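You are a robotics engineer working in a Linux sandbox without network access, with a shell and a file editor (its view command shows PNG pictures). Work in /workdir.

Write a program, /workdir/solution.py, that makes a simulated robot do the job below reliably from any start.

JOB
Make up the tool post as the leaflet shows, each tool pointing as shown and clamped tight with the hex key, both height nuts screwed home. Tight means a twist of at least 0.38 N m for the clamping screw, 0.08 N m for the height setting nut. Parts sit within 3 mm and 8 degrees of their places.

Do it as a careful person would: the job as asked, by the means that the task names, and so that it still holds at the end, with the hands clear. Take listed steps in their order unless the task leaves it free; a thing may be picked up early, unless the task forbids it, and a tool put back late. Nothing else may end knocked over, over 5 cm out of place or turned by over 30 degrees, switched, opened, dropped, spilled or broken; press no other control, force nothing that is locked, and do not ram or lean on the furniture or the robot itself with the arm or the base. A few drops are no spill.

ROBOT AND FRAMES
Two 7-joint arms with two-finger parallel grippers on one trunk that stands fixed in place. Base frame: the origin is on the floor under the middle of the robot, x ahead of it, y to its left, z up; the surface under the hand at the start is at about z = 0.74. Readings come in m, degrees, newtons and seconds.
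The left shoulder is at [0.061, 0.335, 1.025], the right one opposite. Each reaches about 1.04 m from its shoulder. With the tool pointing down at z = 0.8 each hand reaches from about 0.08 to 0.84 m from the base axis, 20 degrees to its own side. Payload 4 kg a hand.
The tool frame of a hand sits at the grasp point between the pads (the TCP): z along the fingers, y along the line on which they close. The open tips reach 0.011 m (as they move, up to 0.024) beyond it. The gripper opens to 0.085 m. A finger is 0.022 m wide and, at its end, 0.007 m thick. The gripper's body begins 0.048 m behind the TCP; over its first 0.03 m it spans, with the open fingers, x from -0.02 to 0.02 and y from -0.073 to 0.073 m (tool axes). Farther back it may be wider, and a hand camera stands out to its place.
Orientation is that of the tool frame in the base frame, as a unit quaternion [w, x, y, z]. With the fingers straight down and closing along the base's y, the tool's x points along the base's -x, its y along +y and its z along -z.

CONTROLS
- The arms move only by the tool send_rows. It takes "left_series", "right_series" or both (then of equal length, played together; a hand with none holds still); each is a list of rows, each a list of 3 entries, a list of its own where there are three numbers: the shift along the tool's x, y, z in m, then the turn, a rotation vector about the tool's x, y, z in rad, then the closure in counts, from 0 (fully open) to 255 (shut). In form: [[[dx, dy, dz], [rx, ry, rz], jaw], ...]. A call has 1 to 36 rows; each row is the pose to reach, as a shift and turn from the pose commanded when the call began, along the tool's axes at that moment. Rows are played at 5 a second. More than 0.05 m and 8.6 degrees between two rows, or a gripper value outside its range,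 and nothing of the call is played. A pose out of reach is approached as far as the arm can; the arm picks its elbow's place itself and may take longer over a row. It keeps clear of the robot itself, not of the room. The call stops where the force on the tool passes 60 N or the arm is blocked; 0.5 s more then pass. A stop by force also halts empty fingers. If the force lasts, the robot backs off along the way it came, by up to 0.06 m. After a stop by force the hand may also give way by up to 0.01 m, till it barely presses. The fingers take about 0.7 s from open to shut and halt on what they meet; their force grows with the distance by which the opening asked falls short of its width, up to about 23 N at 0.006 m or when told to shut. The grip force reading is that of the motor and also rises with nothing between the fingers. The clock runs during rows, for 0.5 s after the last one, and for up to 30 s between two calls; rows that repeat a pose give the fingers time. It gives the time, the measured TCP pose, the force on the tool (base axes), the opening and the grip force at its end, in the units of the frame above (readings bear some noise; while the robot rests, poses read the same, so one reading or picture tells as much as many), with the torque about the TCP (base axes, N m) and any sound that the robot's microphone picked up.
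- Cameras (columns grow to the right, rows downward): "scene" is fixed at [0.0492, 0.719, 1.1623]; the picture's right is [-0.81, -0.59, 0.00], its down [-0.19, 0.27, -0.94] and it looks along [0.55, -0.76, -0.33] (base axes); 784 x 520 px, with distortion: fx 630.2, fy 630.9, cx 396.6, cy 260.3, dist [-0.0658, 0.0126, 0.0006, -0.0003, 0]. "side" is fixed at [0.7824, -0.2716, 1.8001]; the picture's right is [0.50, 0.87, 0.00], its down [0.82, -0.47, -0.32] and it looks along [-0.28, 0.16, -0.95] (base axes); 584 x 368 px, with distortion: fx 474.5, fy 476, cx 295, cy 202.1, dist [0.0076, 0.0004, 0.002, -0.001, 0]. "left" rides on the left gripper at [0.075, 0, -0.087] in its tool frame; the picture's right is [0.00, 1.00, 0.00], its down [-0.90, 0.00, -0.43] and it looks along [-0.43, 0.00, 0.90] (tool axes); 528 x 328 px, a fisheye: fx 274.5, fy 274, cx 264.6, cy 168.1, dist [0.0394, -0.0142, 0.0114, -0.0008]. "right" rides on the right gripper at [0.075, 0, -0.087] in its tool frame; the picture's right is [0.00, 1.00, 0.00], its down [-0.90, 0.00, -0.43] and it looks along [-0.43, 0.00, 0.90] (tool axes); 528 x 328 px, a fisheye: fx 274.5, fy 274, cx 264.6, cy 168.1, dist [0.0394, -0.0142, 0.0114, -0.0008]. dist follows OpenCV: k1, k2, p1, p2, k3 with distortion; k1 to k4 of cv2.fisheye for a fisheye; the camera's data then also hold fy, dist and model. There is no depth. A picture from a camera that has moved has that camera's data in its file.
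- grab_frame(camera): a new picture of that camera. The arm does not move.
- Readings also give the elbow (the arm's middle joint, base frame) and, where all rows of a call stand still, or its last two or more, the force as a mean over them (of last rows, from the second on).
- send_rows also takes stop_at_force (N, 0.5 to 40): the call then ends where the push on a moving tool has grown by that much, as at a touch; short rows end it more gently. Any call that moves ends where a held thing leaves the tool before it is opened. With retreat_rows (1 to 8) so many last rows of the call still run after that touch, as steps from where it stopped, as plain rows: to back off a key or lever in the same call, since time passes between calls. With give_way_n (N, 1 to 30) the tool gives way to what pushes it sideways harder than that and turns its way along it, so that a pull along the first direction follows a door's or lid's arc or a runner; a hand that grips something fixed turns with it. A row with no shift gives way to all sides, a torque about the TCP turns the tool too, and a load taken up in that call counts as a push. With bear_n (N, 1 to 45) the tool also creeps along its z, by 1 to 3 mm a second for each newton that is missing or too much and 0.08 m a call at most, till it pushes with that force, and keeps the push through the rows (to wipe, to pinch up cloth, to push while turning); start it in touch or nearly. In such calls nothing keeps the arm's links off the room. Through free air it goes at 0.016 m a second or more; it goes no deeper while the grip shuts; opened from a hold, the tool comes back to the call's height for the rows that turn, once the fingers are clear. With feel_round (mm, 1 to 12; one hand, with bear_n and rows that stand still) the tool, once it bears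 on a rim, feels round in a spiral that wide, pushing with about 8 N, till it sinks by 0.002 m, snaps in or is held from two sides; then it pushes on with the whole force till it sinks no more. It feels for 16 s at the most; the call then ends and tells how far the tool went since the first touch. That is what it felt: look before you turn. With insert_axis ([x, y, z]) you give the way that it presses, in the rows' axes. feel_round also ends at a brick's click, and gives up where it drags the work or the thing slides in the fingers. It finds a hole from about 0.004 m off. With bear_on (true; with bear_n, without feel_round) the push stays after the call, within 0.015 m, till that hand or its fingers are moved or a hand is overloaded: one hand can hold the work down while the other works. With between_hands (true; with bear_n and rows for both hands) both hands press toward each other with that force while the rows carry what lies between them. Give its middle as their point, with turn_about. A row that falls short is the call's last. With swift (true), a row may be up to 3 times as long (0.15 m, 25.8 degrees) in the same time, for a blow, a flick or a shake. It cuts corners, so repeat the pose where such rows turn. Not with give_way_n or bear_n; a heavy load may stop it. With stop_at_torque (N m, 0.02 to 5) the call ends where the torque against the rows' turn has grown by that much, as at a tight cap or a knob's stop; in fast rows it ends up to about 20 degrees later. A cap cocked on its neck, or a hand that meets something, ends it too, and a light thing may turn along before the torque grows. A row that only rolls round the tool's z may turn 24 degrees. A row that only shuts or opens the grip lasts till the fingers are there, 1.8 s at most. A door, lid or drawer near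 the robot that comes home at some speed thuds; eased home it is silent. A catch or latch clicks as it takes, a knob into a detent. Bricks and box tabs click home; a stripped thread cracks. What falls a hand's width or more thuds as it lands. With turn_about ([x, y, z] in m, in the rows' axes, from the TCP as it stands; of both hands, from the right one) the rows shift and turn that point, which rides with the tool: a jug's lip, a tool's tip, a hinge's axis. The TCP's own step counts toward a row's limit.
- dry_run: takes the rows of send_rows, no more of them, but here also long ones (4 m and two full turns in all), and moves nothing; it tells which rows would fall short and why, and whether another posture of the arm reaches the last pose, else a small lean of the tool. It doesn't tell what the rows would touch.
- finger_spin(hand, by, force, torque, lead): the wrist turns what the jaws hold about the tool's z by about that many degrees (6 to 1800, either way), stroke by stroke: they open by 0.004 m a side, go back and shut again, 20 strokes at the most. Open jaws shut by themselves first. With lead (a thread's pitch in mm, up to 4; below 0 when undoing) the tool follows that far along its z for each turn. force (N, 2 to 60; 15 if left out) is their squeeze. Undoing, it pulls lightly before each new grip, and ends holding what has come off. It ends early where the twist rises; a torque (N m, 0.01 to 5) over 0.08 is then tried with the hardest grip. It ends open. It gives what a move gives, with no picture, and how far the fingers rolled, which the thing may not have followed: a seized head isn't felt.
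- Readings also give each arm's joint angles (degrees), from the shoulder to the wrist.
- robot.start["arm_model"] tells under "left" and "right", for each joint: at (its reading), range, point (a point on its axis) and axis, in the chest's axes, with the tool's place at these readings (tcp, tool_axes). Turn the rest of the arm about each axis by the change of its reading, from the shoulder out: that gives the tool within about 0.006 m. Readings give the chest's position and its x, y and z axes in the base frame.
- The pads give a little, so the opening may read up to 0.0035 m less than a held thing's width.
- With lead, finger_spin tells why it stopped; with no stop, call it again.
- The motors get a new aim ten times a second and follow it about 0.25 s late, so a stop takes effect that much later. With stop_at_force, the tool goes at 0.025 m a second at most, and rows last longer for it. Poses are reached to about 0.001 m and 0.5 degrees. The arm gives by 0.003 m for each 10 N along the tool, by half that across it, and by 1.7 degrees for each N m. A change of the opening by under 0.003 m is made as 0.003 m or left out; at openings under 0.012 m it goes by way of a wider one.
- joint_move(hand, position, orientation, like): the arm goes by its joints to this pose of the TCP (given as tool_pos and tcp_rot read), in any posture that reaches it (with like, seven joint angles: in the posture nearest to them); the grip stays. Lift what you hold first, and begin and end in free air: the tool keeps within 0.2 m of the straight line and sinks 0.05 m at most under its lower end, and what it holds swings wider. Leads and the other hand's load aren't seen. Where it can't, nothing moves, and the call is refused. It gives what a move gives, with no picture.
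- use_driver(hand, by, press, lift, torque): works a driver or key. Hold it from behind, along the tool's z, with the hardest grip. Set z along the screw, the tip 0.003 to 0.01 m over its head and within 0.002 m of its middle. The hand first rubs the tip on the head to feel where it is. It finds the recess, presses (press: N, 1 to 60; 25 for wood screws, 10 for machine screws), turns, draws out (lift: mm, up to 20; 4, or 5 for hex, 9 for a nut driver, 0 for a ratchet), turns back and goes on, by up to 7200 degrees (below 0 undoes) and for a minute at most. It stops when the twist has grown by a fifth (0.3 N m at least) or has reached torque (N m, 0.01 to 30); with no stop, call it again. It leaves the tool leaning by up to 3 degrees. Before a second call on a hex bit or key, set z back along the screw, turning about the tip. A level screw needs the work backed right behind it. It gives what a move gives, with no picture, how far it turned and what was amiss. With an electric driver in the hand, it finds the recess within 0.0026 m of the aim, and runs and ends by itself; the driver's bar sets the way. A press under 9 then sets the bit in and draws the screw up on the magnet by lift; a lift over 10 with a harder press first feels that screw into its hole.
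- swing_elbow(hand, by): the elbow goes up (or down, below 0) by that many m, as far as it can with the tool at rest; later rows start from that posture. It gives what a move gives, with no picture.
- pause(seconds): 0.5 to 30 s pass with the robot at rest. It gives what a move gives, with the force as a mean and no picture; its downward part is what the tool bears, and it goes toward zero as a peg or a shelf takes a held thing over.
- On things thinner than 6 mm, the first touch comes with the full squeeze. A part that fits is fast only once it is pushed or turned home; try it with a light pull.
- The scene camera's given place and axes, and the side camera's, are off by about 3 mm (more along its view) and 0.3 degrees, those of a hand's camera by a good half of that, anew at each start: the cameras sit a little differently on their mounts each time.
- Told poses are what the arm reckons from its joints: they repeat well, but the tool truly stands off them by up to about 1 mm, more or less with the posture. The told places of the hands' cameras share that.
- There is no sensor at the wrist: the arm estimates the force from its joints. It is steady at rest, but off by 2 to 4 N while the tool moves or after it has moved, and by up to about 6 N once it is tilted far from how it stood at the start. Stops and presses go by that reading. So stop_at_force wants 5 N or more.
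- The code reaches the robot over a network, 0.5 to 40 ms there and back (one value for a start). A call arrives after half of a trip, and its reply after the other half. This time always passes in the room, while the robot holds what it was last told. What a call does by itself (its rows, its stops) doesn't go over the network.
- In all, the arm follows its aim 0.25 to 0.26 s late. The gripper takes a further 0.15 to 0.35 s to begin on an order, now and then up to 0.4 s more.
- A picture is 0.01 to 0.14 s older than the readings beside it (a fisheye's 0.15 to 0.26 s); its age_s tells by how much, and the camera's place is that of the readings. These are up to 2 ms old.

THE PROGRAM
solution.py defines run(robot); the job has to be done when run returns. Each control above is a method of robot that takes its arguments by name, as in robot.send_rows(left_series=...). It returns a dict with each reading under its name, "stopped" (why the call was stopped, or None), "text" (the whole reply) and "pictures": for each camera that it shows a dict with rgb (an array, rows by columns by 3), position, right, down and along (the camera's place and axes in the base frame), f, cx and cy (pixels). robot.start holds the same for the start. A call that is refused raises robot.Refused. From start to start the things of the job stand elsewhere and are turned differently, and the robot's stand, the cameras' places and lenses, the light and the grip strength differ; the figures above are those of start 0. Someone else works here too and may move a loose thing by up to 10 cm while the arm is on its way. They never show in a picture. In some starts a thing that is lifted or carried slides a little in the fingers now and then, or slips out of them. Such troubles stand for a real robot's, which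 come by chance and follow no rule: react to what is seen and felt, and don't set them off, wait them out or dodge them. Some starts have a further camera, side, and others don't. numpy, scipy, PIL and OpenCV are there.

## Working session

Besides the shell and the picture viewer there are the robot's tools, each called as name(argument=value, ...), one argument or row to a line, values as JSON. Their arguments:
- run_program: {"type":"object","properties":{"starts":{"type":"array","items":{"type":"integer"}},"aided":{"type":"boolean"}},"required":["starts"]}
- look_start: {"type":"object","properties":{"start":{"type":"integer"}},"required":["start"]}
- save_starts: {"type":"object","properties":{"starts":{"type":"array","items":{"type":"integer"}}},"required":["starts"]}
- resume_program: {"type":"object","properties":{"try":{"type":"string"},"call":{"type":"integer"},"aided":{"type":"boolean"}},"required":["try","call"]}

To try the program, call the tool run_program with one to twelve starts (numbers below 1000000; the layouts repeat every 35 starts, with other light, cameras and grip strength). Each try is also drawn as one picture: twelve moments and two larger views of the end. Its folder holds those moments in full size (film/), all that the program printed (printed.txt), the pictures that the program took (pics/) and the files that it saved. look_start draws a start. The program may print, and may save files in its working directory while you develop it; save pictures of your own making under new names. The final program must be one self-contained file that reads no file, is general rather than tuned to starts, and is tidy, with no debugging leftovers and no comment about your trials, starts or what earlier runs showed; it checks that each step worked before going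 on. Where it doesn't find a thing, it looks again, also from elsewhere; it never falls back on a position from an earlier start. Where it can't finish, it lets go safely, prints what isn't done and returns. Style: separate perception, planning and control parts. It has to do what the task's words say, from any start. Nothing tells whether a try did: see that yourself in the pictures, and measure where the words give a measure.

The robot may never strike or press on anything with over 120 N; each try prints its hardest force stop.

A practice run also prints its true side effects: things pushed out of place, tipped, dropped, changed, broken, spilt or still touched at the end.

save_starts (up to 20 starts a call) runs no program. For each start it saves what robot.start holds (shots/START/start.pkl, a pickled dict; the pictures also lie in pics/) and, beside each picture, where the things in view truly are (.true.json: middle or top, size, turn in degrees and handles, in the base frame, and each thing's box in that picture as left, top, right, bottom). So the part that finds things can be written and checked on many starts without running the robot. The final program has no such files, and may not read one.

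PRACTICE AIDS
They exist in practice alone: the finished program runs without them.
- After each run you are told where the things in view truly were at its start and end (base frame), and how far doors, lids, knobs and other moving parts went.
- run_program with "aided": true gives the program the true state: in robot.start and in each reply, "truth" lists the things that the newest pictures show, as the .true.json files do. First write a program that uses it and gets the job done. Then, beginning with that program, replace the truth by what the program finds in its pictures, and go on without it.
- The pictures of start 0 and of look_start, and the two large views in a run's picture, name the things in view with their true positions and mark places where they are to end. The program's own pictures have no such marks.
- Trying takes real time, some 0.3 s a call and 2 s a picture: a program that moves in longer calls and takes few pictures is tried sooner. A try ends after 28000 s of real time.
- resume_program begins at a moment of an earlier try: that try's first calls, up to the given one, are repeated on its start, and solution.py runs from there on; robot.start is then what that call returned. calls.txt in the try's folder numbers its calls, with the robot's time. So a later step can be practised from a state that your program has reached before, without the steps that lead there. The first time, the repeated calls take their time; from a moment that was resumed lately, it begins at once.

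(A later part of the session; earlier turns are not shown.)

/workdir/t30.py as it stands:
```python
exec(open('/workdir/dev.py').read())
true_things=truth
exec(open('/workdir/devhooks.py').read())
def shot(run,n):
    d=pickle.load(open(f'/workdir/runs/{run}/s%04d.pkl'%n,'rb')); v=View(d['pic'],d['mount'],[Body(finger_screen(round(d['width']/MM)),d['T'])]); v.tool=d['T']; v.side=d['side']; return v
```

View /workdir/v/b.png

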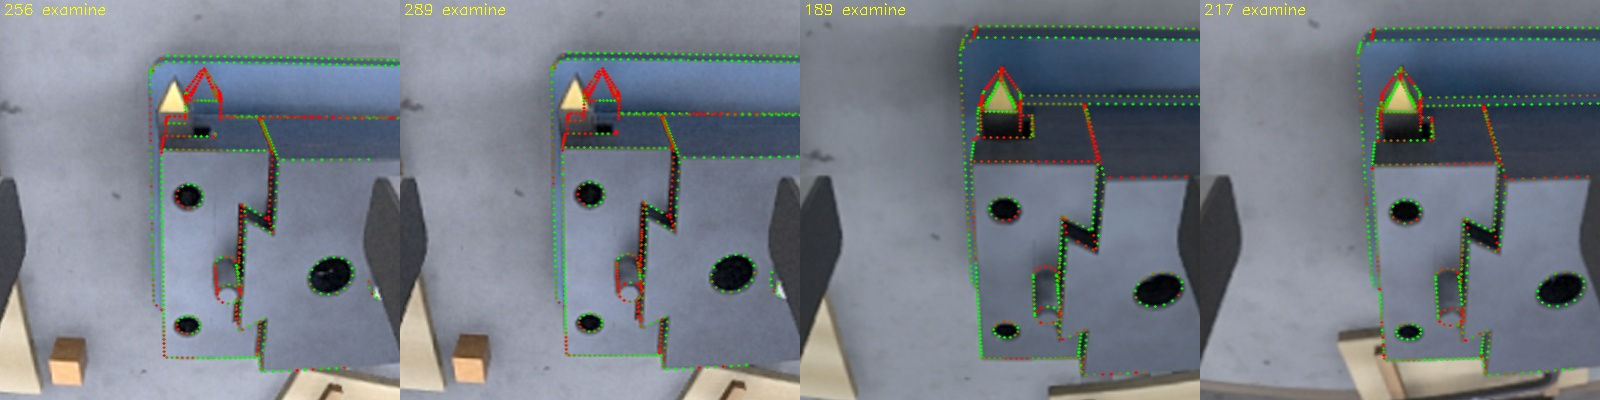

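View /workdir/v/a.png

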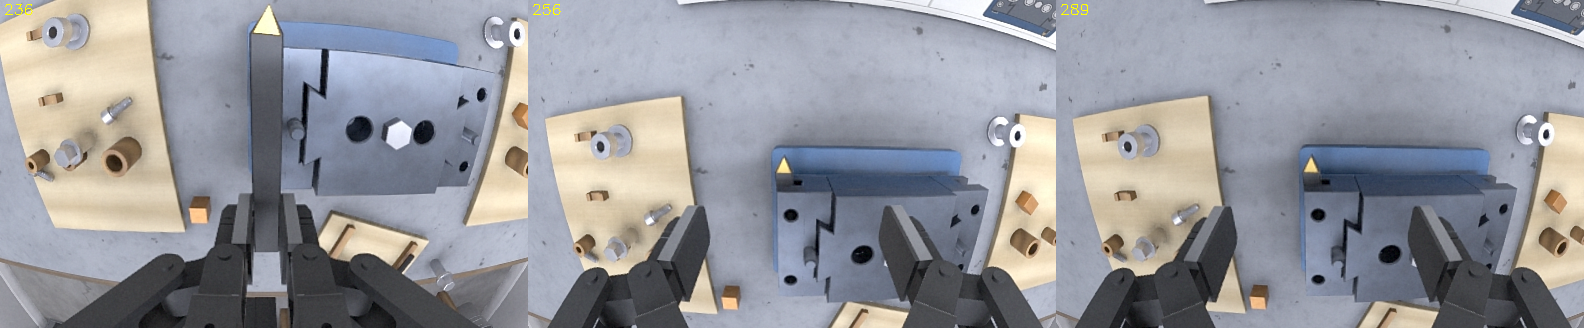

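```bash
cd /workdir; cat src/80_fitting.py
```

```text
# ======================================================================================================
# The job
# ======================================================================================================

class Seat:
    """A part's place in the block's frame, as the leaflet shows it; a turn by `period` degrees leaves it the same."""

    def __init__(self, kind, side, position, yaw=0, period=360):
        self.kind, self.side = kind, side
        self.poses = [pose(np.array(position) * MM, rot(Z, yaw + more)) for more in range(0, 360, period)]
        self.T = self.poses[0]
        row = '' if kind is not SCREWS else 'far ' if position[0] > 0 else 'near '
        self.name = f'the {row}{"left" if side > 0 else "right"} {kind.name}'


# Of two screws, that one comes first whose turning drags the tool against the back of its slot.
SEATS = [*[Seat(PLUNGERS, side, (0, side * 41, 46), -90 * side) for side in BOTH],
         *[Seat(SPINDLES, side, (0, side * 21, 48), 30, 60) for side in BOTH],
         *[Seat(HOLDERS, side, (0, side * 60, 30.3), 90 * side) for side in BOTH],
         *[Seat(TOOLS, side, (side * 8, side * 67.3, 39), 90 - 90 * side) for side in BOTH],
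         *[Seat(SCREWS, side, (x, side * 68.5, 52), 0, 30) for side in BOTH for x in (-26 * side, 26 * side)],
         *[Seat(NUTS, side, (0, side * 56, 76.5), 0, 30) for side in BOTH]]
SPINDLE_SEATS, TOOL_SEATS, SCREW_SEATS = ([s for s in SEATS if s.kind is kind] for kind in (SPINDLES, TOOLS, SCREWS))

HOLDER_TOP = 30.3 + HOLDER_HEIGHT
SCREW_SINK, NUT_SINK, THREAD = 0.0075, 0.0073, 1.25    # how far each runs down its thread; the pitch in millimetres


class Fitter(Porter):
    """Putting each kind of part in its seat."""

    def place(self, seat):
        return self.world.block.T @ seat.T

    def fetch(self, seat, via, leads=None, height=0.0):
        """Get hold of a part for a seat; gives the arm, and the pose in the block's frame that the part is to take."""
        part = self.spare(seat.kind, self.place(seat)[:3, 3] + seat.side * 0.2 * Y)
        block = self.world.block.T
        places = [shifted(block @ T, height * Z) for T in seat.poses]
        step = self.bring(part, Goal(places, leads or fitting_leads(seat.kind), block[:3, :3] @ via))
        return step.arm, shifted(inverse(block) @ step.T, -height * Z)

    def line_up(self, arm, T):
        """Bring the held part to a pose in the block's frame, and take a last look at both."""
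        self.go(arm, arm.carrying(self.world.block.T @ T))
        view = arm.look()
        self.sight(view)
        self.gauge(arm, view)

    def insert(self, arm, T, out, mouth, depth, spiral, play=0.0015):
        """Slide the held part towards the pose T, against the direction `out` (both in the block's frame).

        It meets its hole at the distance `mouth` from there, and has to get to the distance `depth`.
        """
        self.line_up(arm, shifted(T, (mouth + 0.009) * out))
        place, out = self.world.block.T @ T, self.world.block.T[:3, :3] @ out
        start = arm.carrying(shifted(place, (mouth + 0.003) * out))
        arm.glide(start, step=0.005, rest=2)

        def short():
            return (arm.held.T - place)[:3, 3] @ out - depth

        arm.move(-short() * out, step=0.003, stop_at_force=7)
        note('insert', (inverse(self.world.block.T) @ arm.held.T)[:3, 3] / MM, short() / MM)
        for _ in range(2):
            if short() > play:
                arm.bear([arm.T] * 10, 8, -out, feel_round=spiral, insert_axis=(-out @ arm.T[:3, :3]).tolist())
                note('felt', (inverse(self.world.block.T) @ arm.held.T)[:3, 3] / MM, short() / MM)
            if short() > play:
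                arm.push(shifted(arm.T, -short() * out), 10)
        if short() > play:
            arm.move((mouth + 0.009 - depth - short()) * out, step=0.004)
            raise Trouble(f'the {arm.held.kind.name} did not go in')

    def let_go(self, arm, seat, T, slack=SLACK):
        part = arm.held
        arm.release(slack)
        part.seat, part.T = seat, self.world.block.T @ T
        return part

    def look_at(self, arm, part, facing, spot=None):
        """A close view of a fitted part, or of a spot on it."""
        views = self.close_views(arm, part.middle if spot is None else apply(part.T, spot), 1, 0.16, facing)
        if not views:
            raise Trouble(f'the {part.kind.name} cannot be looked at')
        self.sight(views[0])
        return views[0]

    def examine(self, arm, part, shift_mm, facing, shape=None, spot=None):
        """Look at a fitted part, or at that `shape` of it; gives the view, and how far it lies off its seat."""
        view = self.look_at(arm, part, facing, spot)
        body = Body(shape or part.shape, part.T)
        refit(body, [view], shift_mm, 1, self.world.bodies([part]), (6, 4, 2.5, 1.5), slack=0.1)
        part.T, part.match = body.T, body.match
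        error = (inverse(self.world.block.T) @ part.T - part.seat.T)[:3, 3]
        note('examine', error / MM, part.match, view=view, bodies=[body, *self.world.bodies([part])])
        return view, error

    def fitted(self, seat):
        return next((part for part in self.world.parts if part.seat is seat), None)

    def presume_seated(self, part):
        """A part that has left the fingers at its seat may have dropped into it."""
        seat = next((seat for seat in SEATS if seat.kind is part.kind and not self.fitted(seat)), None)
        if seat and not part.seat and np.linalg.norm((part.T - self.place(seat))[:2, 3]) < 0.015:
            part.seat, part.T = seat, self.place(seat)

    def fit_plunger(self, seat):
        out = seat.side * Y
        if not self.fitted(seat):
            arm, T = self.fetch(seat, 0.017 * out)
            self.insert(arm, T, out, 0.02, 0.012, 3, play=0.002)
            arm.push(shifted(arm.T, -0.005 * self.world.block.T[:3, :3] @ out), 6, step=0.002)
            note('deeper', (inverse(self.world.block.T) @ arm.held.T)[:3, 3] / MM, arm.force)
            self.let_go(arm, seat, T)
            arm.move(self.world.block.T[:3, :3] @ out * 0.022)
        self.press_flush(self.fitted(seat))

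    def press_flush(self, plunger):
        """Push a plunger home with the side of the shut fingers, and see that it fills its hole."""
        block, side = self.world.block.T, plunger.seat.side
        out, face = side * block[:3, 1], apply(block, np.array([0, side * 50.9, 48]) * MM)
        arm = self.arm_near(face)
        goal = self.upright(arm, face + 0.032 * out, 0, [heading(out), heading(-out)])
        self.go(arm, goal, 0.0)
        proud = arm.push(shifted(goal, -0.023 * out), 8) - 0.002
        note('flush', proud / MM, arm.force)
        arm.glide(goal, step=0.01)
        plunger.T = self.place(plunger.seat)
        view, _ = self.examine(arm, plunger, 0.3, out)
        warmth = view.sample(view.tint, view.project(apply(plunger.T, PLUNGER_FACE))[None])[0, :, 1].mean()
        note('warmth', warmth)
        if warmth < 0.25:
            raise Missing(plunger)
        if proud > 0.0015:
            raise Trouble('the plunger stands proud')

    def fit_spindle(self, seat):
        arm = self.arm_near(self.place(seat)[:3, 3])
        if not self.fitted(seat):
            arm, T = self.fetch(seat, 0.035 * Z)
            self.insert(arm, T, Z, 0.0276, arm.grasp.lead[2, 3], 3, play=0.002)
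            self.let_go(arm, seat, T)
            arm.move(0.03 * Z)
        spindle = self.fitted(seat)
        view, _ = self.examine(arm, spindle, 1, Z)
        if spindle.match < 0.42:
            raise Missing(spindle)
        if self.fitted(SEATS[-1]) and FORCE: self.square_up(spindle)    # dev
        if abs(find_turn(view, self.place(seat))) > 3.5:
            self.square_up(spindle)

    def square_up(self, spindle):
        """Feel for the flats of a spindle's head, and turn them as the leaflet shows."""
        place = self.place(spindle.seat)
        arm = self.arm_near(place[:3, 3])
        yaws = heading(place[:3, 0]) + np.arange(0, 360, 60)
        square = self.upright(arm, apply(place, 0.037 * Z), 0.021, yaws, [spindle])
        self.go(arm, shifted(square, 0.02 * Z), 0.021)
        arm.push(square, 10)
        for turn in (0, 16, -16, 30, 8, -8, 23, -23):
            arm.glide(turned(square, rot(Z, turn), square[:3, 3]))
            arm.set_jaw(SHUT)
            on_flats = 0.012 < arm.width < 0.0146
            note('square', turn, arm.width / MM)
            if on_flats:
                arm.glide(square, turn=4, rest=2)
            arm.set_jaw(jaw_for(0.021))
            if on_flats:
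                break
        arm.move(0.02 * Z)
        if not on_flats:
            raise Trouble('the spindle could not be turned square')

    def fit_holder(self, seat):
        if not self.fitted(seat):
            arm, T = self.fetch(seat, 0.047 * Z)
            self.insert(arm, T, Z, 0.0457, 0.006, 3, play=0.003)
            self.let_go(arm, seat, T, 0.01)
            arm.move(0.02 * Z)
        holder, arm = self.fitted(seat), self.arm_near(self.place(seat)[:3, 3])
        view = self.look_at(arm, holder, unit(Z + 0.3 * seat.side * Y))
        stray = find_stray_holder(view, self.place(seat), self.world.bodies([holder]))
        if stray is not None:
            holder.seat, holder.T = None, stray
            raise Trouble('the holder has missed its dovetail')
        height = self.feel_height(arm, apply(self.place(seat), np.array([STUD_X, 0, 55]) * MM), 12)
        if height < -0.003:
            raise Missing(holder)
        if height > 0.002:
            raise Trouble('the holder has not slid home')

    def fit_tool(self, seat):
        """A tool can only be pushed on, so the first push stops short and the next makes up what is seen to lack."""
        if not self.fitted(seat):
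            self.slot_tool(seat)
        tool = self.fitted(seat)
        arm = self.arm_near(self.place(seat)[:3, 3])
        beyond = -1.5 * MM
        for play in (0.0014, 0.0022, 0.0025, 0.0028):
            aim = self.place(seat)
            self.nudge_tool(arm, tool, beyond)
            view, error = self.examine(arm, tool, (2.5, 1.5, 0.3), Z, TOOL_ENDS, INSERT[0])
            note('insert shows', insert_shows(tool, [view], ()))
            if tool.match < 0.3 or insert_shows(tool, [view], ()) < 0:
                raise Missing(tool)
            if np.linalg.norm(error) < play:
                return
            beyond += np.clip(-error[0] - 0.7 * MM, 0, 2 * MM) + (aim - self.place(seat))[0, 3]
        raise Trouble('the tool does not lie in its place')

    def bed_tool(self, arm, T, holder_seat):
        """Press the held tool on its holder's top, which lays it level in the fingers and tells how high it hangs."""
        along = arm.grasp.point[0] * X
        bed = pose(np.array([-30, np.sign(T[1, 3]) * 71, HOLDER_TOP]) * MM, T[:3, :3]) @ pose(-along)
        self.go(arm, self.world.block.T @ shifted(bed, 0.035 * Z) @ arm.grasp.T)
        view = arm.look()
        self.sight(view)
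        self.gauge(arm, view)
        bed = self.world.block.T @ bed
        slid = apply(arm.grasp.T @ arm.grip, arm.grasp.point)[0] - along[0]
        arm.glide(shifted(bed @ arm.grasp.T, 0.012 * Z), step=0.008)
        left = arm.push(shifted(bed @ arm.grasp.T, -0.004 * Z), 8, step=0.003)
        note('bed', left / MM - 4, slid / MM, arm.force)
        rise = arm.T[2, 3] - (bed @ arm.grasp.T)[2, 3]
        arm.grip = arm.first_grip = inverse(arm.grasp.T) @ pose([slid, 0, -rise])
        arm.move(0.004 * Z, step=0.002)
        if not 0.002 < left < 0.009:
            arm.move(0.03 * Z)
            self.lay_aside(arm.held)
            self.fit_holder(holder_seat)
            raise Trouble('the tool has slid in the fingers')
        return slid

    def slot_tool(self, seat):
        """Swing a tool sideways into its slot, held towards the end that faces the robot; that end goes in first."""
        end, holder_seat = -seat.side, next(s for s in SEATS if s.kind is HOLDERS and s.side == seat.side)
        if not self.fitted(holder_seat):
            self.fit_holder(holder_seat)
        leads = {grasp: lead for grasp, lead in fitting_leads(TOOLS).items() if grasp.point[0] * end > 0}
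        arm, T = self.fetch(seat, np.array([32, seat.side * 8, 63]) * MM, leads)
        slid = self.bed_tool(arm, T, holder_seat)
        lead = shifted(arm.grasp.lead, slid * X)
        pivot = (0.042 * end - 0.008 - lead[0, 3]) * X

        def aside(out, yaw, rise=0.0):
            swung = shifted(lead @ turned(np.eye(4), rot(Z, -end * yaw), pivot), np.array([0, out, rise]) * MM)
            return arm.carrying(self.world.block.T @ T @ swung)

        width, clear = arm.width, aside(21, 8, 32)
        arm.glide(clear, step=0.008, turn=3)
        for rise in (0, 0.9, -0.9):
            arm.glide(aside(19, 8, rise), step=0.008, rest=2)
            left = arm.push(aside(9, 8, rise), 9)
            if left < 0.002:
                left = arm.push(aside(-0.3, -0.7, rise), 9)
            note('slot', rise, left / MM, (inverse(self.world.block.T) @ arm.held.T)[:3, 3] / MM, arm.width / MM, arm.force)
            if arm.distance(aside(-0.3, -0.7, rise)) < 0.002 and arm.width < width + 0.0006:
                self.let_go(arm, seat, T @ pose(lead[0, 3] * X))
                arm.move(0.035 * Z)
                return
            arm.glide(aside(19, 8, rise), step=0.005)
        arm.glide(clear, step=0.008)
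        raise Trouble('the tool did not go into its slot')

    def nudge_tool(self, arm, tool, beyond):
        """Push a tool along its slot, away from the robot, to its place or a little beyond.

        Its square end is pushed with the shut fingers, steering it against the back of the slot; its point is caught in
        a gap between them.
        """
        block, seat = self.world.block.T, tool.seat
        end, y, gap, steer = (-45.8, 67.8, 0.0, -3) if seat.side > 0 else (-56.8, -67.5, 0.005, 0)
        behind, way = max(0.0, (seat.T - inverse(block) @ tool.T)[0, 3]), block[:3, :3] @ level(steer)
        edge = block @ pose(np.array([end, y, 44]) * MM + beyond * X, rot(Z, steer) @ rot(Y, -10) @ DOWN)
        edge = edge @ pose(np.array([11, 0, -tip_reach(0)]) * MM)
        goal, back = min([edge, edge @ pose(rotation=rot(Z, 180))], key=arm.reach.strain), -(behind + 0.011) * way
        self.go(arm, shifted(goal, back + 0.02 * Z), gap)
        if arm.push(shifted(goal, back), 10, step=0.01) < 0.003:
            arm.push(goal, 10)
            tool.T = shifted(self.place(seat), (arm.T - goal)[:3, 3] @ block[:3, 0] * block[:3, 0])
        note('nudged', (arm.T - goal)[:3, 3] / MM, arm.force, arm.width / MM)
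        arm.play([shifted(arm.T, -0.008 * way + z * Z) for z in (0, 0.01, 0.025)])

    def true_tool(self, seat):
        """See that a tool has not swung out of its slot under loose screws; if it has, push its point back."""
        tool = self.fitted(seat)
        for play in (0.0037, 0.0037, 0.0045, 0.005):
            view = self.look_at(self.arm_near(tool.middle), tool, Z, INSERT[0])
            place = self.place(seat)
            swung, out = find_swing(view, place, self.world.bodies([tool])), place[:3, 1]
            if swung < play:
                return
            goals = [place @ pose(np.array([50, 13.3, 3]) * MM, rot(X, -25) @ rot(Z, turn) @ DOWN)
                     @ pose(-tip_reach(0) * MM * Z) for turn in (0, 180)]
            arm, goal = min(itertools.product(self.arms, goals), key=lambda choice: choice[0].reach.strain(choice[1]))
            start = shifted(goal, (swung + 0.006) * out)
            self.go(arm, shifted(start, 0.035 * Z), 0.0)
            if arm.push(start, 8, step=0.01) < 0.003:
                arm.push(goal, 12, step=0.002)
            note('trued', (arm.T - goal)[:3, 3] / MM, arm.force)
            arm.play([shifted(arm.T, 0.005 * out + z * Z) for z in (0, 0.015, 0.035)])
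        raise Trouble('the tool has swung out of its slot')

    def fit_screw(self, seat):
        height = None
        if not self.fitted(seat):
            arm, T = self.fetch(seat, 0.017 * Z, height=SCREW_SINK + MM)
            self.insert(arm, T, Z, 0.0157, SCREW_SINK - MM, 2.5, play=0.0045)
            self.let_go(arm, seat, T)
            height = SCREW_SINK
        self.run_down(self.fitted(seat), height, 0.0045, lead=1.0)

    def fit_nut(self, seat):
        height = None
        if not self.fitted(seat):
            arm, T = self.fetch(seat, 0.013 * Z, height=NUT_SINK)
            self.start_nut(arm, T)
            self.let_go(arm, seat, T)
            height = NUT_SINK - MM
        self.run_down(self.fitted(seat), height, 0.007, lead=THREAD, torque=0.17)

    def start_nut(self, arm, T):
        """Set the held nut on its stud and turn it until the thread holds against a light pull."""
        self.line_up(arm, shifted(T, 0.02 * Z))
        place = self.world.block.T @ T
        for _ in range(3):
            goal = arm.carrying(shifted(place, (NUT_SINK + 0.005) * Z))
            arm.glide(goal, step=0.005)
            arm.play([turned(goal, rot(Z, turn), place[:3, 3]) for turn in np.linspace(0, arm.roll + 150, 36)[1:]])
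            arm.move(-0.007 * Z, step=0.002, stop_at_force=6)
            start = arm.T
            arm.bear([shifted(turned(start, rot(Z, -8 * k), place[:3, 3]),
                              1.3 * MM * max(0.0, 1 - k / 18) * level(50 * k)) for k in range(1, 37)], 5)
            seated = arm.T
            arm.move(0.004 * Z, step=0.001, stop_at_force=7)
            rise = arm.T[2, 3] - seated[2, 3]
            note('nut', (inverse(self.world.block.T) @ seated @ arm.grip)[:3, 3] / MM, rise / MM, arm.force)
            if rise < 0.003:
                return
            arm.move(0.012 * Z)
            self.gauge(arm)
        raise Trouble('the nut did not catch its thread')

    def stand_up(self, arm, width):
        """A loose screw leans in its hole; two grips a quarter turn apart set it upright."""
        arm.set_jaw(SHUT)
        arm.set_jaw(jaw_for(width))
        arm.glide(turned(arm.T, rot(arm.T[:3, 2], -math.copysign(90, arm.roll)), arm.T[:3, 3]), rest=1)

    def run_down(self, part, height, depth, **options):
        """Spin a screw or a nut down with the finger tips, `depth` below its top, until it bears.

        `height` is how far it has to go, if that is known. A screw also bears if it is down and the fingers slip on it.
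        """
        length = part.shape.corners[:, 2].max()
        for _ in range(4):
            top, stopped = apply(self.place(part.seat), length * Z), None
            arm = self.arm_near(top)
            if height is not None:
                loose = part.kind is SCREWS and height > 0.006
                width = GRASPS[part.kind][0].width + SLACK * (1 + loose)
                grip = self.upright(arm, top + (height - depth) * Z, width, but=[part])
                there = [a for a in self.arms if angle(a.T[:3, 2], -Z) < 5 and a.distance(grip) < 0.004]
                if there:
                    arm = there[0]
                else:
                    self.go(arm, shifted(grip, 0.02 * Z), width)
                    self.sight(arm.look())
                    top, before = apply(self.place(part.seat), length * Z), top
                    arm.push(shifted(grip, top - before), 8)
                if loose:
                    self.stand_up(arm, width)
                stopped = next(filter(None, (arm.twirl(1500, **options) for _ in range(4))), None)
                arm.move(0.02 * Z)
            slipping = 'shut on nothing' in (stopped or '') or not stopped and height is not None and height < 0.0015
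            height = self.feel_height(arm, top)
            if height < -0.003:
                raise Missing(part)
            if (stopped and 'nothing' not in stopped and height < 0.0015
                    or part.kind is SCREWS and slipping and height < 0.0008):
                part.snug = True
                return
        raise Trouble(f'the {part.kind.name} did not run down its thread')
```

```bash
cd /workdir; cat src/30_parts.py | sed -n 1,400p | grep -n "def " ; grep -n "def find_swing" -A45 src/30_parts.py; cat v/toolexp.py; cat src/90_job.py
```

```text
12:    def __init__(self, shape, count, tints, heights, lies, twins=(np.eye(3),), round_=False):
19:    def tinted(self, tints):
26:def leaning(*slants, floors=(0, BOARD_TOP)):
50:    def __init__(self, kind, T):
60:def best_views(views, body, count, others=()):
72:def refit(body, views, shift_mm, turn_degrees, others=(), reaches=(4, 2.5, 1.5), slack=0.3):
83:def flat_pose(part, others, bench):
101:def alone(part, others):
110:def refine(part, views, others, bench):
124:def locate(part, views, others, bench):
146:def gauge_grip(part, tool, grasp, grip, views, others, shift_mm=(0.4, 0.7, 0.25), swing_degrees=0.5):
163:def downhill(tool):
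168:def gauge_slide(part, tool, grasp, grip, views, others):
180:def find_stray_holder(view, T, others):
193:def find_swing(view, T, others):
203:def find_head(view, T):
210:def find_turn(view, T):
220:def find_key_tip(views, guess):
237:def agreement(body, views, others=()):
248:def tint_of(body, views, others=()):
260:def overlap(a, b):
271:def borne(body, others, bench, play):
277:def find_fixture(relief, views, shape, cells, yaws, others=()):
287:def insert_shows(tool, views, others):
300:def settle_tool(tool, views, others):
313:def explain(kinds, relief, views, cells, others):
336:def sockets_of(body):
342:def socketed(T, bodies):
347:def in_sockets(board, views, others):
359:def find_parts(wanted, views, known, bench, low, high, areas=(), tops=()):
382:def find_group(counts, radius, relief, views, known, tops):
193:def find_swing(view, T, others):
194-    """By how far a tool's point has swung out of its slot from the pose T, about the screw at its square end."""
195-    fits = [Body(TOOL_ENDS, T @ turned(np.eye(4), rot(Z, yaw), -0.034 * X)) for yaw in range(9)]
196-    for fit in fits:
197-        refit(fit, [view], (2.5, 1, 0.3), (0.1, 0.1, 1), others, (5, 3, 2, 1.5), slack=0.1)
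198-    best = max(fits, key=lambda fit: fit.match + 0.3 * insert_shows(fit, [view], ()) + 0.1 * (fit is fits[0]))
199-    note('swing', apply(inverse(T) @ best.T, INSERT[0])[1] / MM, best.match, fits[0].match, view=view, bodies=[best])
200-    return apply(inverse(T) @ best.T, INSERT[0])[1] if best.match > 0.45 else 0.0
201-
202-
203-def find_head(view, T):
204-    """The middle of the top of a screw that stands about at the pose T; None if the view does not show it."""
205-    top = Body(SCREW_TOP, T)
206-    refit(top, [view], (1.5, 1.5, 0.01), 0.01, (), (5, 3, 2, 1.5), slack=0.01)
207-    return apply(top.T, 0.028 * Z) if top.match > 0.5 else None
208-
209-
210-def find_turn(view, T):
211-    """By how much a spindle's head is turned from the pose T; 30 degrees, the most, if the view does not show it."""
212-    tops = [Body(SPINDLE_TOP, T @ pose(rotation=rot(Z, yaw))) for yaw in (-20, 0, 20)]
213-    for top in tops:
214-        refit(top, [view], (1.5, 1.5, 0.01), (0.01, 0.01, 12), (), (5, 3, 2, 1.5))
215-    best = max(tops, key=lambda top: top.match)
216-    note('turn', wrap(6 * heading((inverse(T) @ best.T)[:3, 0])) / 6, best.match)
217-    return wrap(6 * heading((inverse(T) @ best.T)[:3, 0])) / 6 if best.match > 0.45 else 30
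218-
219-
220-def find_key_tip(views, guess):
221-    """Where the key's dark end stands out beyond the pads, in the tool frame and level with the guess; or None."""
222-    corners = np.array([(1.73, -3, -12), (1.73, -3, 0), (3.46, 0, 0), (1.73, 3, 0), (1.73, 3, -12)]) * MM
223-    rim = np.linspace(corners[:-1], corners[1:], 10, axis=1)[:, 1:-1]
224-    pads = np.linspace([(11, -4.1, 8), (11, 4.1, 8)], [(11, -4.1, 22), (11, 4.1, 22)], 8, axis=1) * MM
225-    outward = np.array([-Y, level(-30), level(30), Y, -Y, Y])[:, None] * 0.6 * MM
226-    tips = guess + grid_points((-0.004, 0.004), (-0.0025, 0.0025), 0.1 * MM, 0).reshape(-1, 1, 1, 3)
227-    points, scores = np.concatenate([tips + rim, tips * Y + pads], 1), 0
228-    for view in views:
229-        sides = (view.project(apply(view.tool, points + s * outward)).reshape(len(tips), -1, 2) for s in BOTH)
230-        outer, inner = (view.sample(view.tint, pixels) for pixels in sides)
231-        scores = scores + (outer - inner)[..., 0].clip(-0.5, 0.8).reshape(points.shape[:3]).mean(2) / len(views)
232-    best = scores.sum(1).argmax()
233-    note('tip', tips[best, 0, 0] / MM, scores[best])
234-    return tips[best, 0, 0] if scores[best, 1:3].mean() > 0.2 else None
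235-
236-
237-def agreement(body, views, others=()):
238-    """The share of a body's edges that the pictures show, and their length in millimetres beyond chance."""
Job.attempt.__defaults__ = (5,)
def run(robot):
    job = Job(robot)
    steps = dict(job.steps())
    for name in ('find the things', 'draw the block within reach', 'fit the left holder', 'fit the right holder', 'fit the left tool', 'fit the right tool'):
        if not job.attempt(name, steps[name]): return
    for s in TOOL_SEATS:
        job.attempt('true', lambda: job.true_tool(s))
    drift(job)


class Job(Mover):
    """The leaflet's steps in their order, each tried again when it goes wrong."""

    def steps(self):
        fit = {PLUNGERS: self.fit_plunger, SPINDLES: self.fit_spindle, HOLDERS: self.fit_holder, TOOLS: self.fit_tool,
               SCREWS: self.fit_screw, NUTS: self.fit_nut}
        fitting = [(f'fit {seat.name}', functools.partial(fit[seat.kind], seat)) for seat in SEATS]
        return [('find the things', self.survey), ('draw the block within reach', self.draw_in), *fitting[:-2],
                *[(f'tighten {seat.name}', functools.partial(self.tighten, seat)) for seat in SCREW_SEATS],
                ('put the key back', self.return_key), *fitting[-2:],
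                *[(f'check {seat.name}', functools.partial(self.fit_spindle, seat)) for seat in SPINDLE_SEATS],
                ('put the block back', self.push_back)]

    def attempt(self, name, action, tries=10):
        """Tells whether the action got done."""
        trouble = None
        for failures in range(tries):
            note('STEP', name, failures, job=self)
            try:
                if trouble:
                    self.recover(trouble, failures)
                action()
                return True
            except Trouble as error:
                print(f'{name}: {error}')
                trouble = error
        return False

    def recover(self, trouble, failures):
        if isinstance(trouble, Missing):
            self.presume_seated(trouble.part)
            self.look_for(trouble.part, failures > 1)
        elif failures % 2 == 0 and self.world.home is not None:
            self.empty_hands()
            if failures % 4 == 0:
                self.search_all()

    def empty_hands(self):
        """Put down what is held; where that fails, it may not sit in the fingers as it is thought to."""
        try:
            for arm in self.arms:
                if arm.held and arm.held.kind is KEYS:
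                    self.return_key()
                elif arm.held:
                    self.lay_aside(arm.held)
        except Trouble:
            for arm in self.arms:
                if arm.held:
                    self.set_down(arm)
            raise

    def let_be(self):
        """Put down whatever is held, see that the block is in its place, and take both hands away."""
        if any(arm.held for arm in self.arms):
            self.attempt('put down what is held', self.empty_hands, 2)
        if self.world.home is not None and not any(arm.held for arm in self.arms):
            self.attempt('leave the block in its place', self.push_back, 1)
        for arm in self.arms:
            self.attempt(f'take the {arm.side} hand away', functools.partial(self.park, arm), 2)

    def carry_out(self):
        steps = self.steps()
        steps = steps[getattr(self, 'first', 0):]    # dev
        while steps and self.attempt(*steps[0]):
            steps.pop(0)
        self.let_be()
        print('Not done: ' + ', '.join(name for name, _ in steps) if steps else 'The tool post is made up.')


def run(robot):
    Job(robot).carry_out()
```

```bash
cd /workdir; ls runs | tail -12; grep -n -E "STEP|examine|swing|nudged|slot|bed|insert shows|Trouble|trued" runs/060_start9/log.txt | head -70; cat t34.py; cat t44.py
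```

```text
056_start132
056_start133
057_start105
058_start105
059_start105
060_start105
060_start12
060_start126
060_start3
060_start30
060_start9
sv
64:   239 bed 0.5 0.05 [-1.8 -0.8 11.5] 
65:   244 slot 0 0.41 [-28.33  66.99  40.43] 12.1 [0.5 0.6 0. ] 
66:   251 nudged [0.38 0.14 0.78] [-0.6 -0.3  0.2] 0.0 
68:   256 examine [ 2.4  -2.27  0.  ] 0.19 TRUE [-3.6   5.97  0.74] yaw 94.0 -1 tilt 0 0.4 
69:   256 insert shows -0.52 
74:   284 nudged [-0.04  0.55  1.38] [0.8 0.9 0.3] 0.0 
76:   289 examine [ 1.28 -1.59 -0.  ] 0.12 TRUE [-2.39  5.28  1.  ] yaw 94.0 -1 tilt 0 0.3 
77:   289 insert shows -0.46 
83:   388 nudged [-0.33 -0.38  0.38] [-0.2 -0.1  0.8] 0.0 
85:   393 examine [ 2.64 -2.11  0.01] 0.21 TRUE [-3.75  6.19  0.74] yaw 94.0 -1 tilt 0 1.0 
86:   393 insert shows -0.64 
92:   491 nudged [0.22 0.01 0.37] [-0.4 -0.1 -0.1] 0.0 
94:   496 examine [ 2.42  3.12 -0.01] 0.19 TRUE [-3.76  0.74  0.76] yaw 94.0 0 tilt 0 0.6 
95:   496 insert shows 0.08 
101:   594 nudged [ 0.09 -0.04 -0.03] [0.1 0.4 0.6] 0.0 
103:   599 examine [-0.06  0.29 -0.  ] 0.1 TRUE [-1.51  3.76  0.76] yaw 94.0 0 tilt 0 0.1 
104:   599 insert shows -0.09 
exec(open('/workdir/t30.py').read())
def topmap(job, focus=None, half=0.12, name=None):
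    t=job.terrain(); c=np.round((focus[:2]-t.ORIGIN)/MM).astype(int); h=int(half/MM)
    top=t.top[c[0]-h:c[0]+h,c[1]-h:c[1]+h][::-1,::-1]
    im=cv2.applyColorMap((np.sqrt(((top-BENCH)/0.09).clip(0,1))*255).astype(np.uint8),cv2.COLORMAP_VIRIDIS)
    return cv2.resize(im,(400,400),interpolation=cv2.INTER_NEAREST)
def why(job,part,goal):
    P=Planner(job.arms, job.terrain([part]), part, goal, job.rests_for(part))
    c,s=P.solve(); print(c,desc(s))
    for h,(arm,g) in enumerate(P.holds):
        if np.isfinite(P.strains[h,0].min()):
            k=P.strains[h,0].argmin(); T=P._tools(g,0)[k]; f,hd=(apply(T,p) for p in hand_points(round(g.width/MM))); f2,hd2=(apply(T,p) for p in hand_points(round(g.width/MM)+7))
            print(arm.side,h%len(GRASPS[part.kind]),g.point*1e3,round(P.strains[h,0,k],2),P._check_stand(h,0)[0],np.round(np.array([P.terrain.gap(f,1),P.terrain.gap(hd,3),P.terrain.gap(f2,1),P.terrain.gap(hd2,3)])*1e3,1))
def allshots(run,lo=0,hi=99999): return [shot(run,int(f[-8:-4])) for f in sorted(glob.glob(f'runs/{run}/s*.pkl')) if lo<=int(f[-8:-4])<=hi]
exec(open('/workdir/t34.py').read())
run=sys.argv[1]; ns=list(map(int,sys.argv[2:])); ims=[]
have=sorted(int(f[-8:-4]) for f in glob.glob(f'runs/{run}/s*.pkl'))
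for n in ns:
    n=min(have,key=lambda h:abs(h-n)); im=shot(run,n).rgb[:,:,::-1].copy(); im=(255*(im/255.)**0.75).astype(np.uint8); cv2.putText(im,str(n),(3,14),0,0.5,(0,255,255),1); ims.append(im)
while len(ims)%3: ims.append(ims[0]*0)
cv2.imwrite('v/a.png',np.vstack([np.hstack(ims[i:i+3]) for i in range(0,len(ims),3)]))
```

```bash
cd /workdir; for r in runs/060_start*; do echo == $r; grep -E "examine|swing|nudged|insert shows|trued" $r/log.txt | cut -c1-200| head -24; done; grep -n "TOOL_ENDS\|^INSERT" -A3 src/12_shapes.py | head -50
```

```text
== runs/060_start105
   251 nudged [-0.51  0.33 -0.99] [-0.5 -0.1  0.6] 0.0 
   256 examine [-2.15  0.13  0.04] 0.54 TRUE [ 1.23 -0.41  1.71] yaw 89.0 -2 tilt 0 1.1 
   256 insert shows 1.0 
   261 nudged [ 0.44 -0.75  0.31] [ 0.8 -1.6  0.8] 0.0 
   266 examine [ 0.41 -0.26  0.02] 0.56 TRUE [ 0.88 -0.21  1.99] yaw 89.0 -1 tilt 0 1.1 
   266 insert shows 1.0 
   303 nudged [-0.65  0.34  0.17] [0.7 1.7 2.4] 4.8 
   307 examine [-1.45 -0.99 -0.02] 0.7 TRUE [-0.03  0.46  1.76] yaw -89.0 179 tilt 0 0.7 
   307 insert shows 1.0 
   311 nudged [-0.3  -0.73  0.57] [-0.6  1.2  1.5] 4.8 
   315 examine [-0.78 -1.64 -0.02] 0.73 TRUE [0.18 1.25 1.68] yaw -89.0 179 tilt 0 0.6 
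   315 insert shows 1.0 
   321 swing -0.77 0.55 0.55 TRUE [1.32 0.45 1.71] yaw 89.0 -1 tilt 0 0.2 
   327 swing 1.4 0.68 0.68 TRUE [-0.57  0.9   1.65] yaw -89.0 179 tilt 0 0.2 
== runs/060_start12
   184 nudged [ 0.16 -0.52  0.28] [-2.4 -0.5  0.5] 0.0 
   189 examine [-1.72  2.93  0.07] 0.51 TRUE [ 0.88 -2.31  1.11] yaw 92.0 -1 tilt 0 0.7 
   189 insert shows 1.0 
   194 nudged [-0.35 -0.2  -0.03] [-1.6  0.9  0.2] 0.0 
   199 examine [-1.09  2.53  0.06] 0.49 TRUE [ 1.53 -2.47  1.13] yaw 92.0 -1 tilt 0 1.0 
   199 insert shows 1.0 
   204 nudged [ 0.94 -0.08 -0.23] [-0.9 -0.1 -0.3] 0.0 
   209 examine [0.2  1.87 0.01] 0.5 TRUE [ 0.95 -1.41  1.15] yaw 92.0 0 tilt 0 0.2 
   209 insert shows 1.0 
   244 nudged [ 0.77 -0.34  0.96] [-1.5 -0.3  1.7] 5.0 
   248 examine [-2.4  -1.08  0.01] 0.72 TRUE [2.01 1.43 1.35] yaw -89.0 179 tilt 0 0.5 
   248 insert shows 1.0 
   252 nudged [ 0.27 -0.55 -0.34] [-1.6  1.6  0.2] 5.8 
   256 examine [-1.47 -1.82 -0.  ] 0.7 TRUE [1.25 2.21 1.35] yaw -89.0 179 tilt 0 0.4 
   256 insert shows 1.0 
   260 nudged [ 0.9  -0.25  0.25] [ 0.4  1.4 -0.1] 4.3 
   264 examine [ 0.7  -1.47 -0.22] 0.7 TRUE [2.16 1.69 1.84] yaw -89.0 180 tilt 0 0.5 
   264 insert shows 1.0 
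   270 swing 2.52 0.71 0.71 TRUE [-0.17 -1.48  1.12] yaw 92.0 0 tilt 0 0.1 
   276 swing 2.08 0.67 0.67 TRUE [0.63 2.08 1.34] yaw -89.0 180 tilt 0 0.1 
== runs/060_start126
   212 nudged [ 0.55  0.11 -0.25] [ 0.8  0.2 -0.4] 0.0 
   217 examine [-0.84  2.68  0.04] 0.54 TRUE [-0.09 -3.33  0.98] yaw 93.0 0 tilt 0 0.7 
   217 insert shows 1.0 
   222 nudged [-0.6  -0.01 -0.75] [0.  1.3 0.7] 0.0 
   227 examine [-0.88  2.25  0.02] 0.57 TRUE [ 0.03 -2.45  0.99] yaw 93.0 0 tilt 0 0.7 
   227 insert shows 1.0 
   232 nudged [ 0.12  0.   -0.06] [ 1.1  0.6 -1.4] 0.0 
   237 examine [-1.2   2.11  0.03] 0.59 TRUE [ 0.25 -2.27  0.97] yaw 93.0 1 tilt 0 0.6 
   237 insert shows 1.0 
   275 nudged [ 0.21 -0.26  0.35] [1.5 0.9 0. ] 5.3 
   279 examine [-2.35 -0.38  0.01] 0.71 TRUE [-0.46 -0.58  0.99] yaw -89.0 180 tilt 0 0.3 
   279 insert shows 1.0 
   283 nudged [0.15 0.04 0.64] [ 2.4  0.7 -1.4] 4.2 
   287 examine [ 0.07 -0.39 -0.01] 0.7 TRUE [ 0.22 -0.42  1.07] yaw -89.0 180 tilt 0 0.2 
   287 insert shows 1.0 
   292 swing 1.82 0.67 0.67 TRUE [ 0.17 -2.68  0.99] yaw 93.0 0 tilt 0 0.0 
   297 swing -0.25 0.72 0.72 TRUE [ 0.55 -0.59  1.01] yaw -89.0 180 tilt 0 0.0 
== runs/060_start3
   252 nudged [ 0.36 -0.26  0.3 ] [-0.6  0.6  1.3] 0.0 
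   257 examine [-1.17 -0.64  0.03] 0.63 TRUE [ 0.66 -1.47  1.1 ] yaw 89.0 -2 tilt 0 1.1 
   257 insert shows 1.0 
   295 nudged [ 0.21  0.33 -0.12] [-1.7  1.6  1.9] 5.1 
   299 examine [-1.75 -1.69  0.05] 0.77 TRUE [0.2  0.28 1.04] yaw -89.0 180 tilt 0 0.4 
   299 insert shows 1.0 
   303 nudged [ 0.67 -0.06  0.47] [-2.3  0.6  3.4] 4.4 
   307 examine [ 0.47 -1.18 -0.02] 0.75 TRUE [0.23 0.42 1.15] yaw -89.0 179 tilt 0 0.2 
   307 insert shows 1.0 
   312 swing -1.82 0.63 0.63 TRUE [ 0.62 -1.69  1.09] yaw 89.0 -2 tilt 0 0.2 
   317 swing 0.44 0.76 0.76 TRUE [0.19 1.11 1.24] yaw -89.0 180 tilt 0 0.2 
== runs/060_start30
   182 nudged [ 0.3  -0.85  0.58] [-3.3  1.  -0.7] 0.0 
   187 examine [-1.03  0.06  0.01] 0.61 TRUE [ 0.54 -0.44  0.63] yaw 89.0 -2 tilt 0 0.7 
   187 insert shows 1.0 
   250 nudged [ 0.94 -0.23  0.78] [-0.4 -1.2  0. ] 4.8 
   254 examine [ 0.77 -0.97 -0.01] 0.76 TRUE [1.56 0.63 0.9 ] yaw -89.0 180 tilt 0 0.1 
   254 insert shows 1.0 
   260 swing -0.75 0.68 0.68 TRUE [-0.71 -1.65  0.59] yaw 89.0 -2 tilt 0 0.1 
   266 swing 2.08 0.66 0.66 TRUE [0.71 2.54 0.73] yaw -89.0 179 tilt 0 0.1 
== runs/060_start9
   251 nudged [0.38 0.14 0.78] [-0.6 -0.3  0.2] 0.0 
   256 examine [ 2.4  -2.27  0.  ] 0.19 TRUE [-3.6   5.97  0.74] yaw 94.0 -1 tilt 0 0.4 
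   256 insert shows -0.52 
   284 nudged [-0.04  0.55  1.38] [0.8 0.9 0.3] 0.0 
   289 examine [ 1.28 -1.59 -0.  ] 0.12 TRUE [-2.39  5.28  1.  ] yaw 94.0 -1 tilt 0 0.3 
   289 insert shows -0.46 
   388 nudged [-0.33 -0.38  0.38] [-0.2 -0.1  0.8] 0.0 
   393 examine [ 2.64 -2.11  0.01] 0.21 TRUE [-3.75  6.19  0.74] yaw 94.0 -1 tilt 0 1.0 
   393 insert shows -0.64 
   491 nudged [0.22 0.01 0.37] [-0.4 -0.1 -0.1] 0.0 
   496 examine [ 2.42  3.12 -0.01] 0.19 TRUE [-3.76  0.74  0.76] yaw 94.0 0 tilt 0 0.6 
   496 insert shows 0.08 
   594 nudged [ 0.09 -0.04 -0.03] [0.1 0.4 0.6] 0.0 
   599 examine [-0.06  0.29 -0.  ] 0.1 TRUE [-1.51  3.76  0.76] yaw 94.0 0 tilt 0 0.1 
   599 insert shows -0.09 
28:TOOL_ENDS = Shape('ends', TOOL.solids, [box(-51.5, 36, -9, 9, -3, 16)], step=1.2, middle=(0, 0, 6))
29-TOOL_TIPS = Shape('tips', TOOL.solids, [box(-50, 41, -9, 9, -3, 16)], step=1.2, middle=(0, 0, 6))
30:INSERT = np.array([(x, side * 0.45 * (54 - x), 13) for x in (45.5, 47.5, 49.5, 51.5) for side in (0, 1, -1)]) * MM
31-PLUNGER = Shape('plunger', [box(-9.9, 9.9, -7.9, 7.9, 0, 15.9)])
32-PLUNGER_FACE = np.array([(-9.9, y, z) for y in (-3, 0, 3) for z in (5, 8, 11)]) * MM
33-SPINDLE = Shape('spindle', [Round(13.9, 0.4, 28), Round(21.4, 28, 31.6), hexagon(13.9, 31.6, 43.7)])
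```

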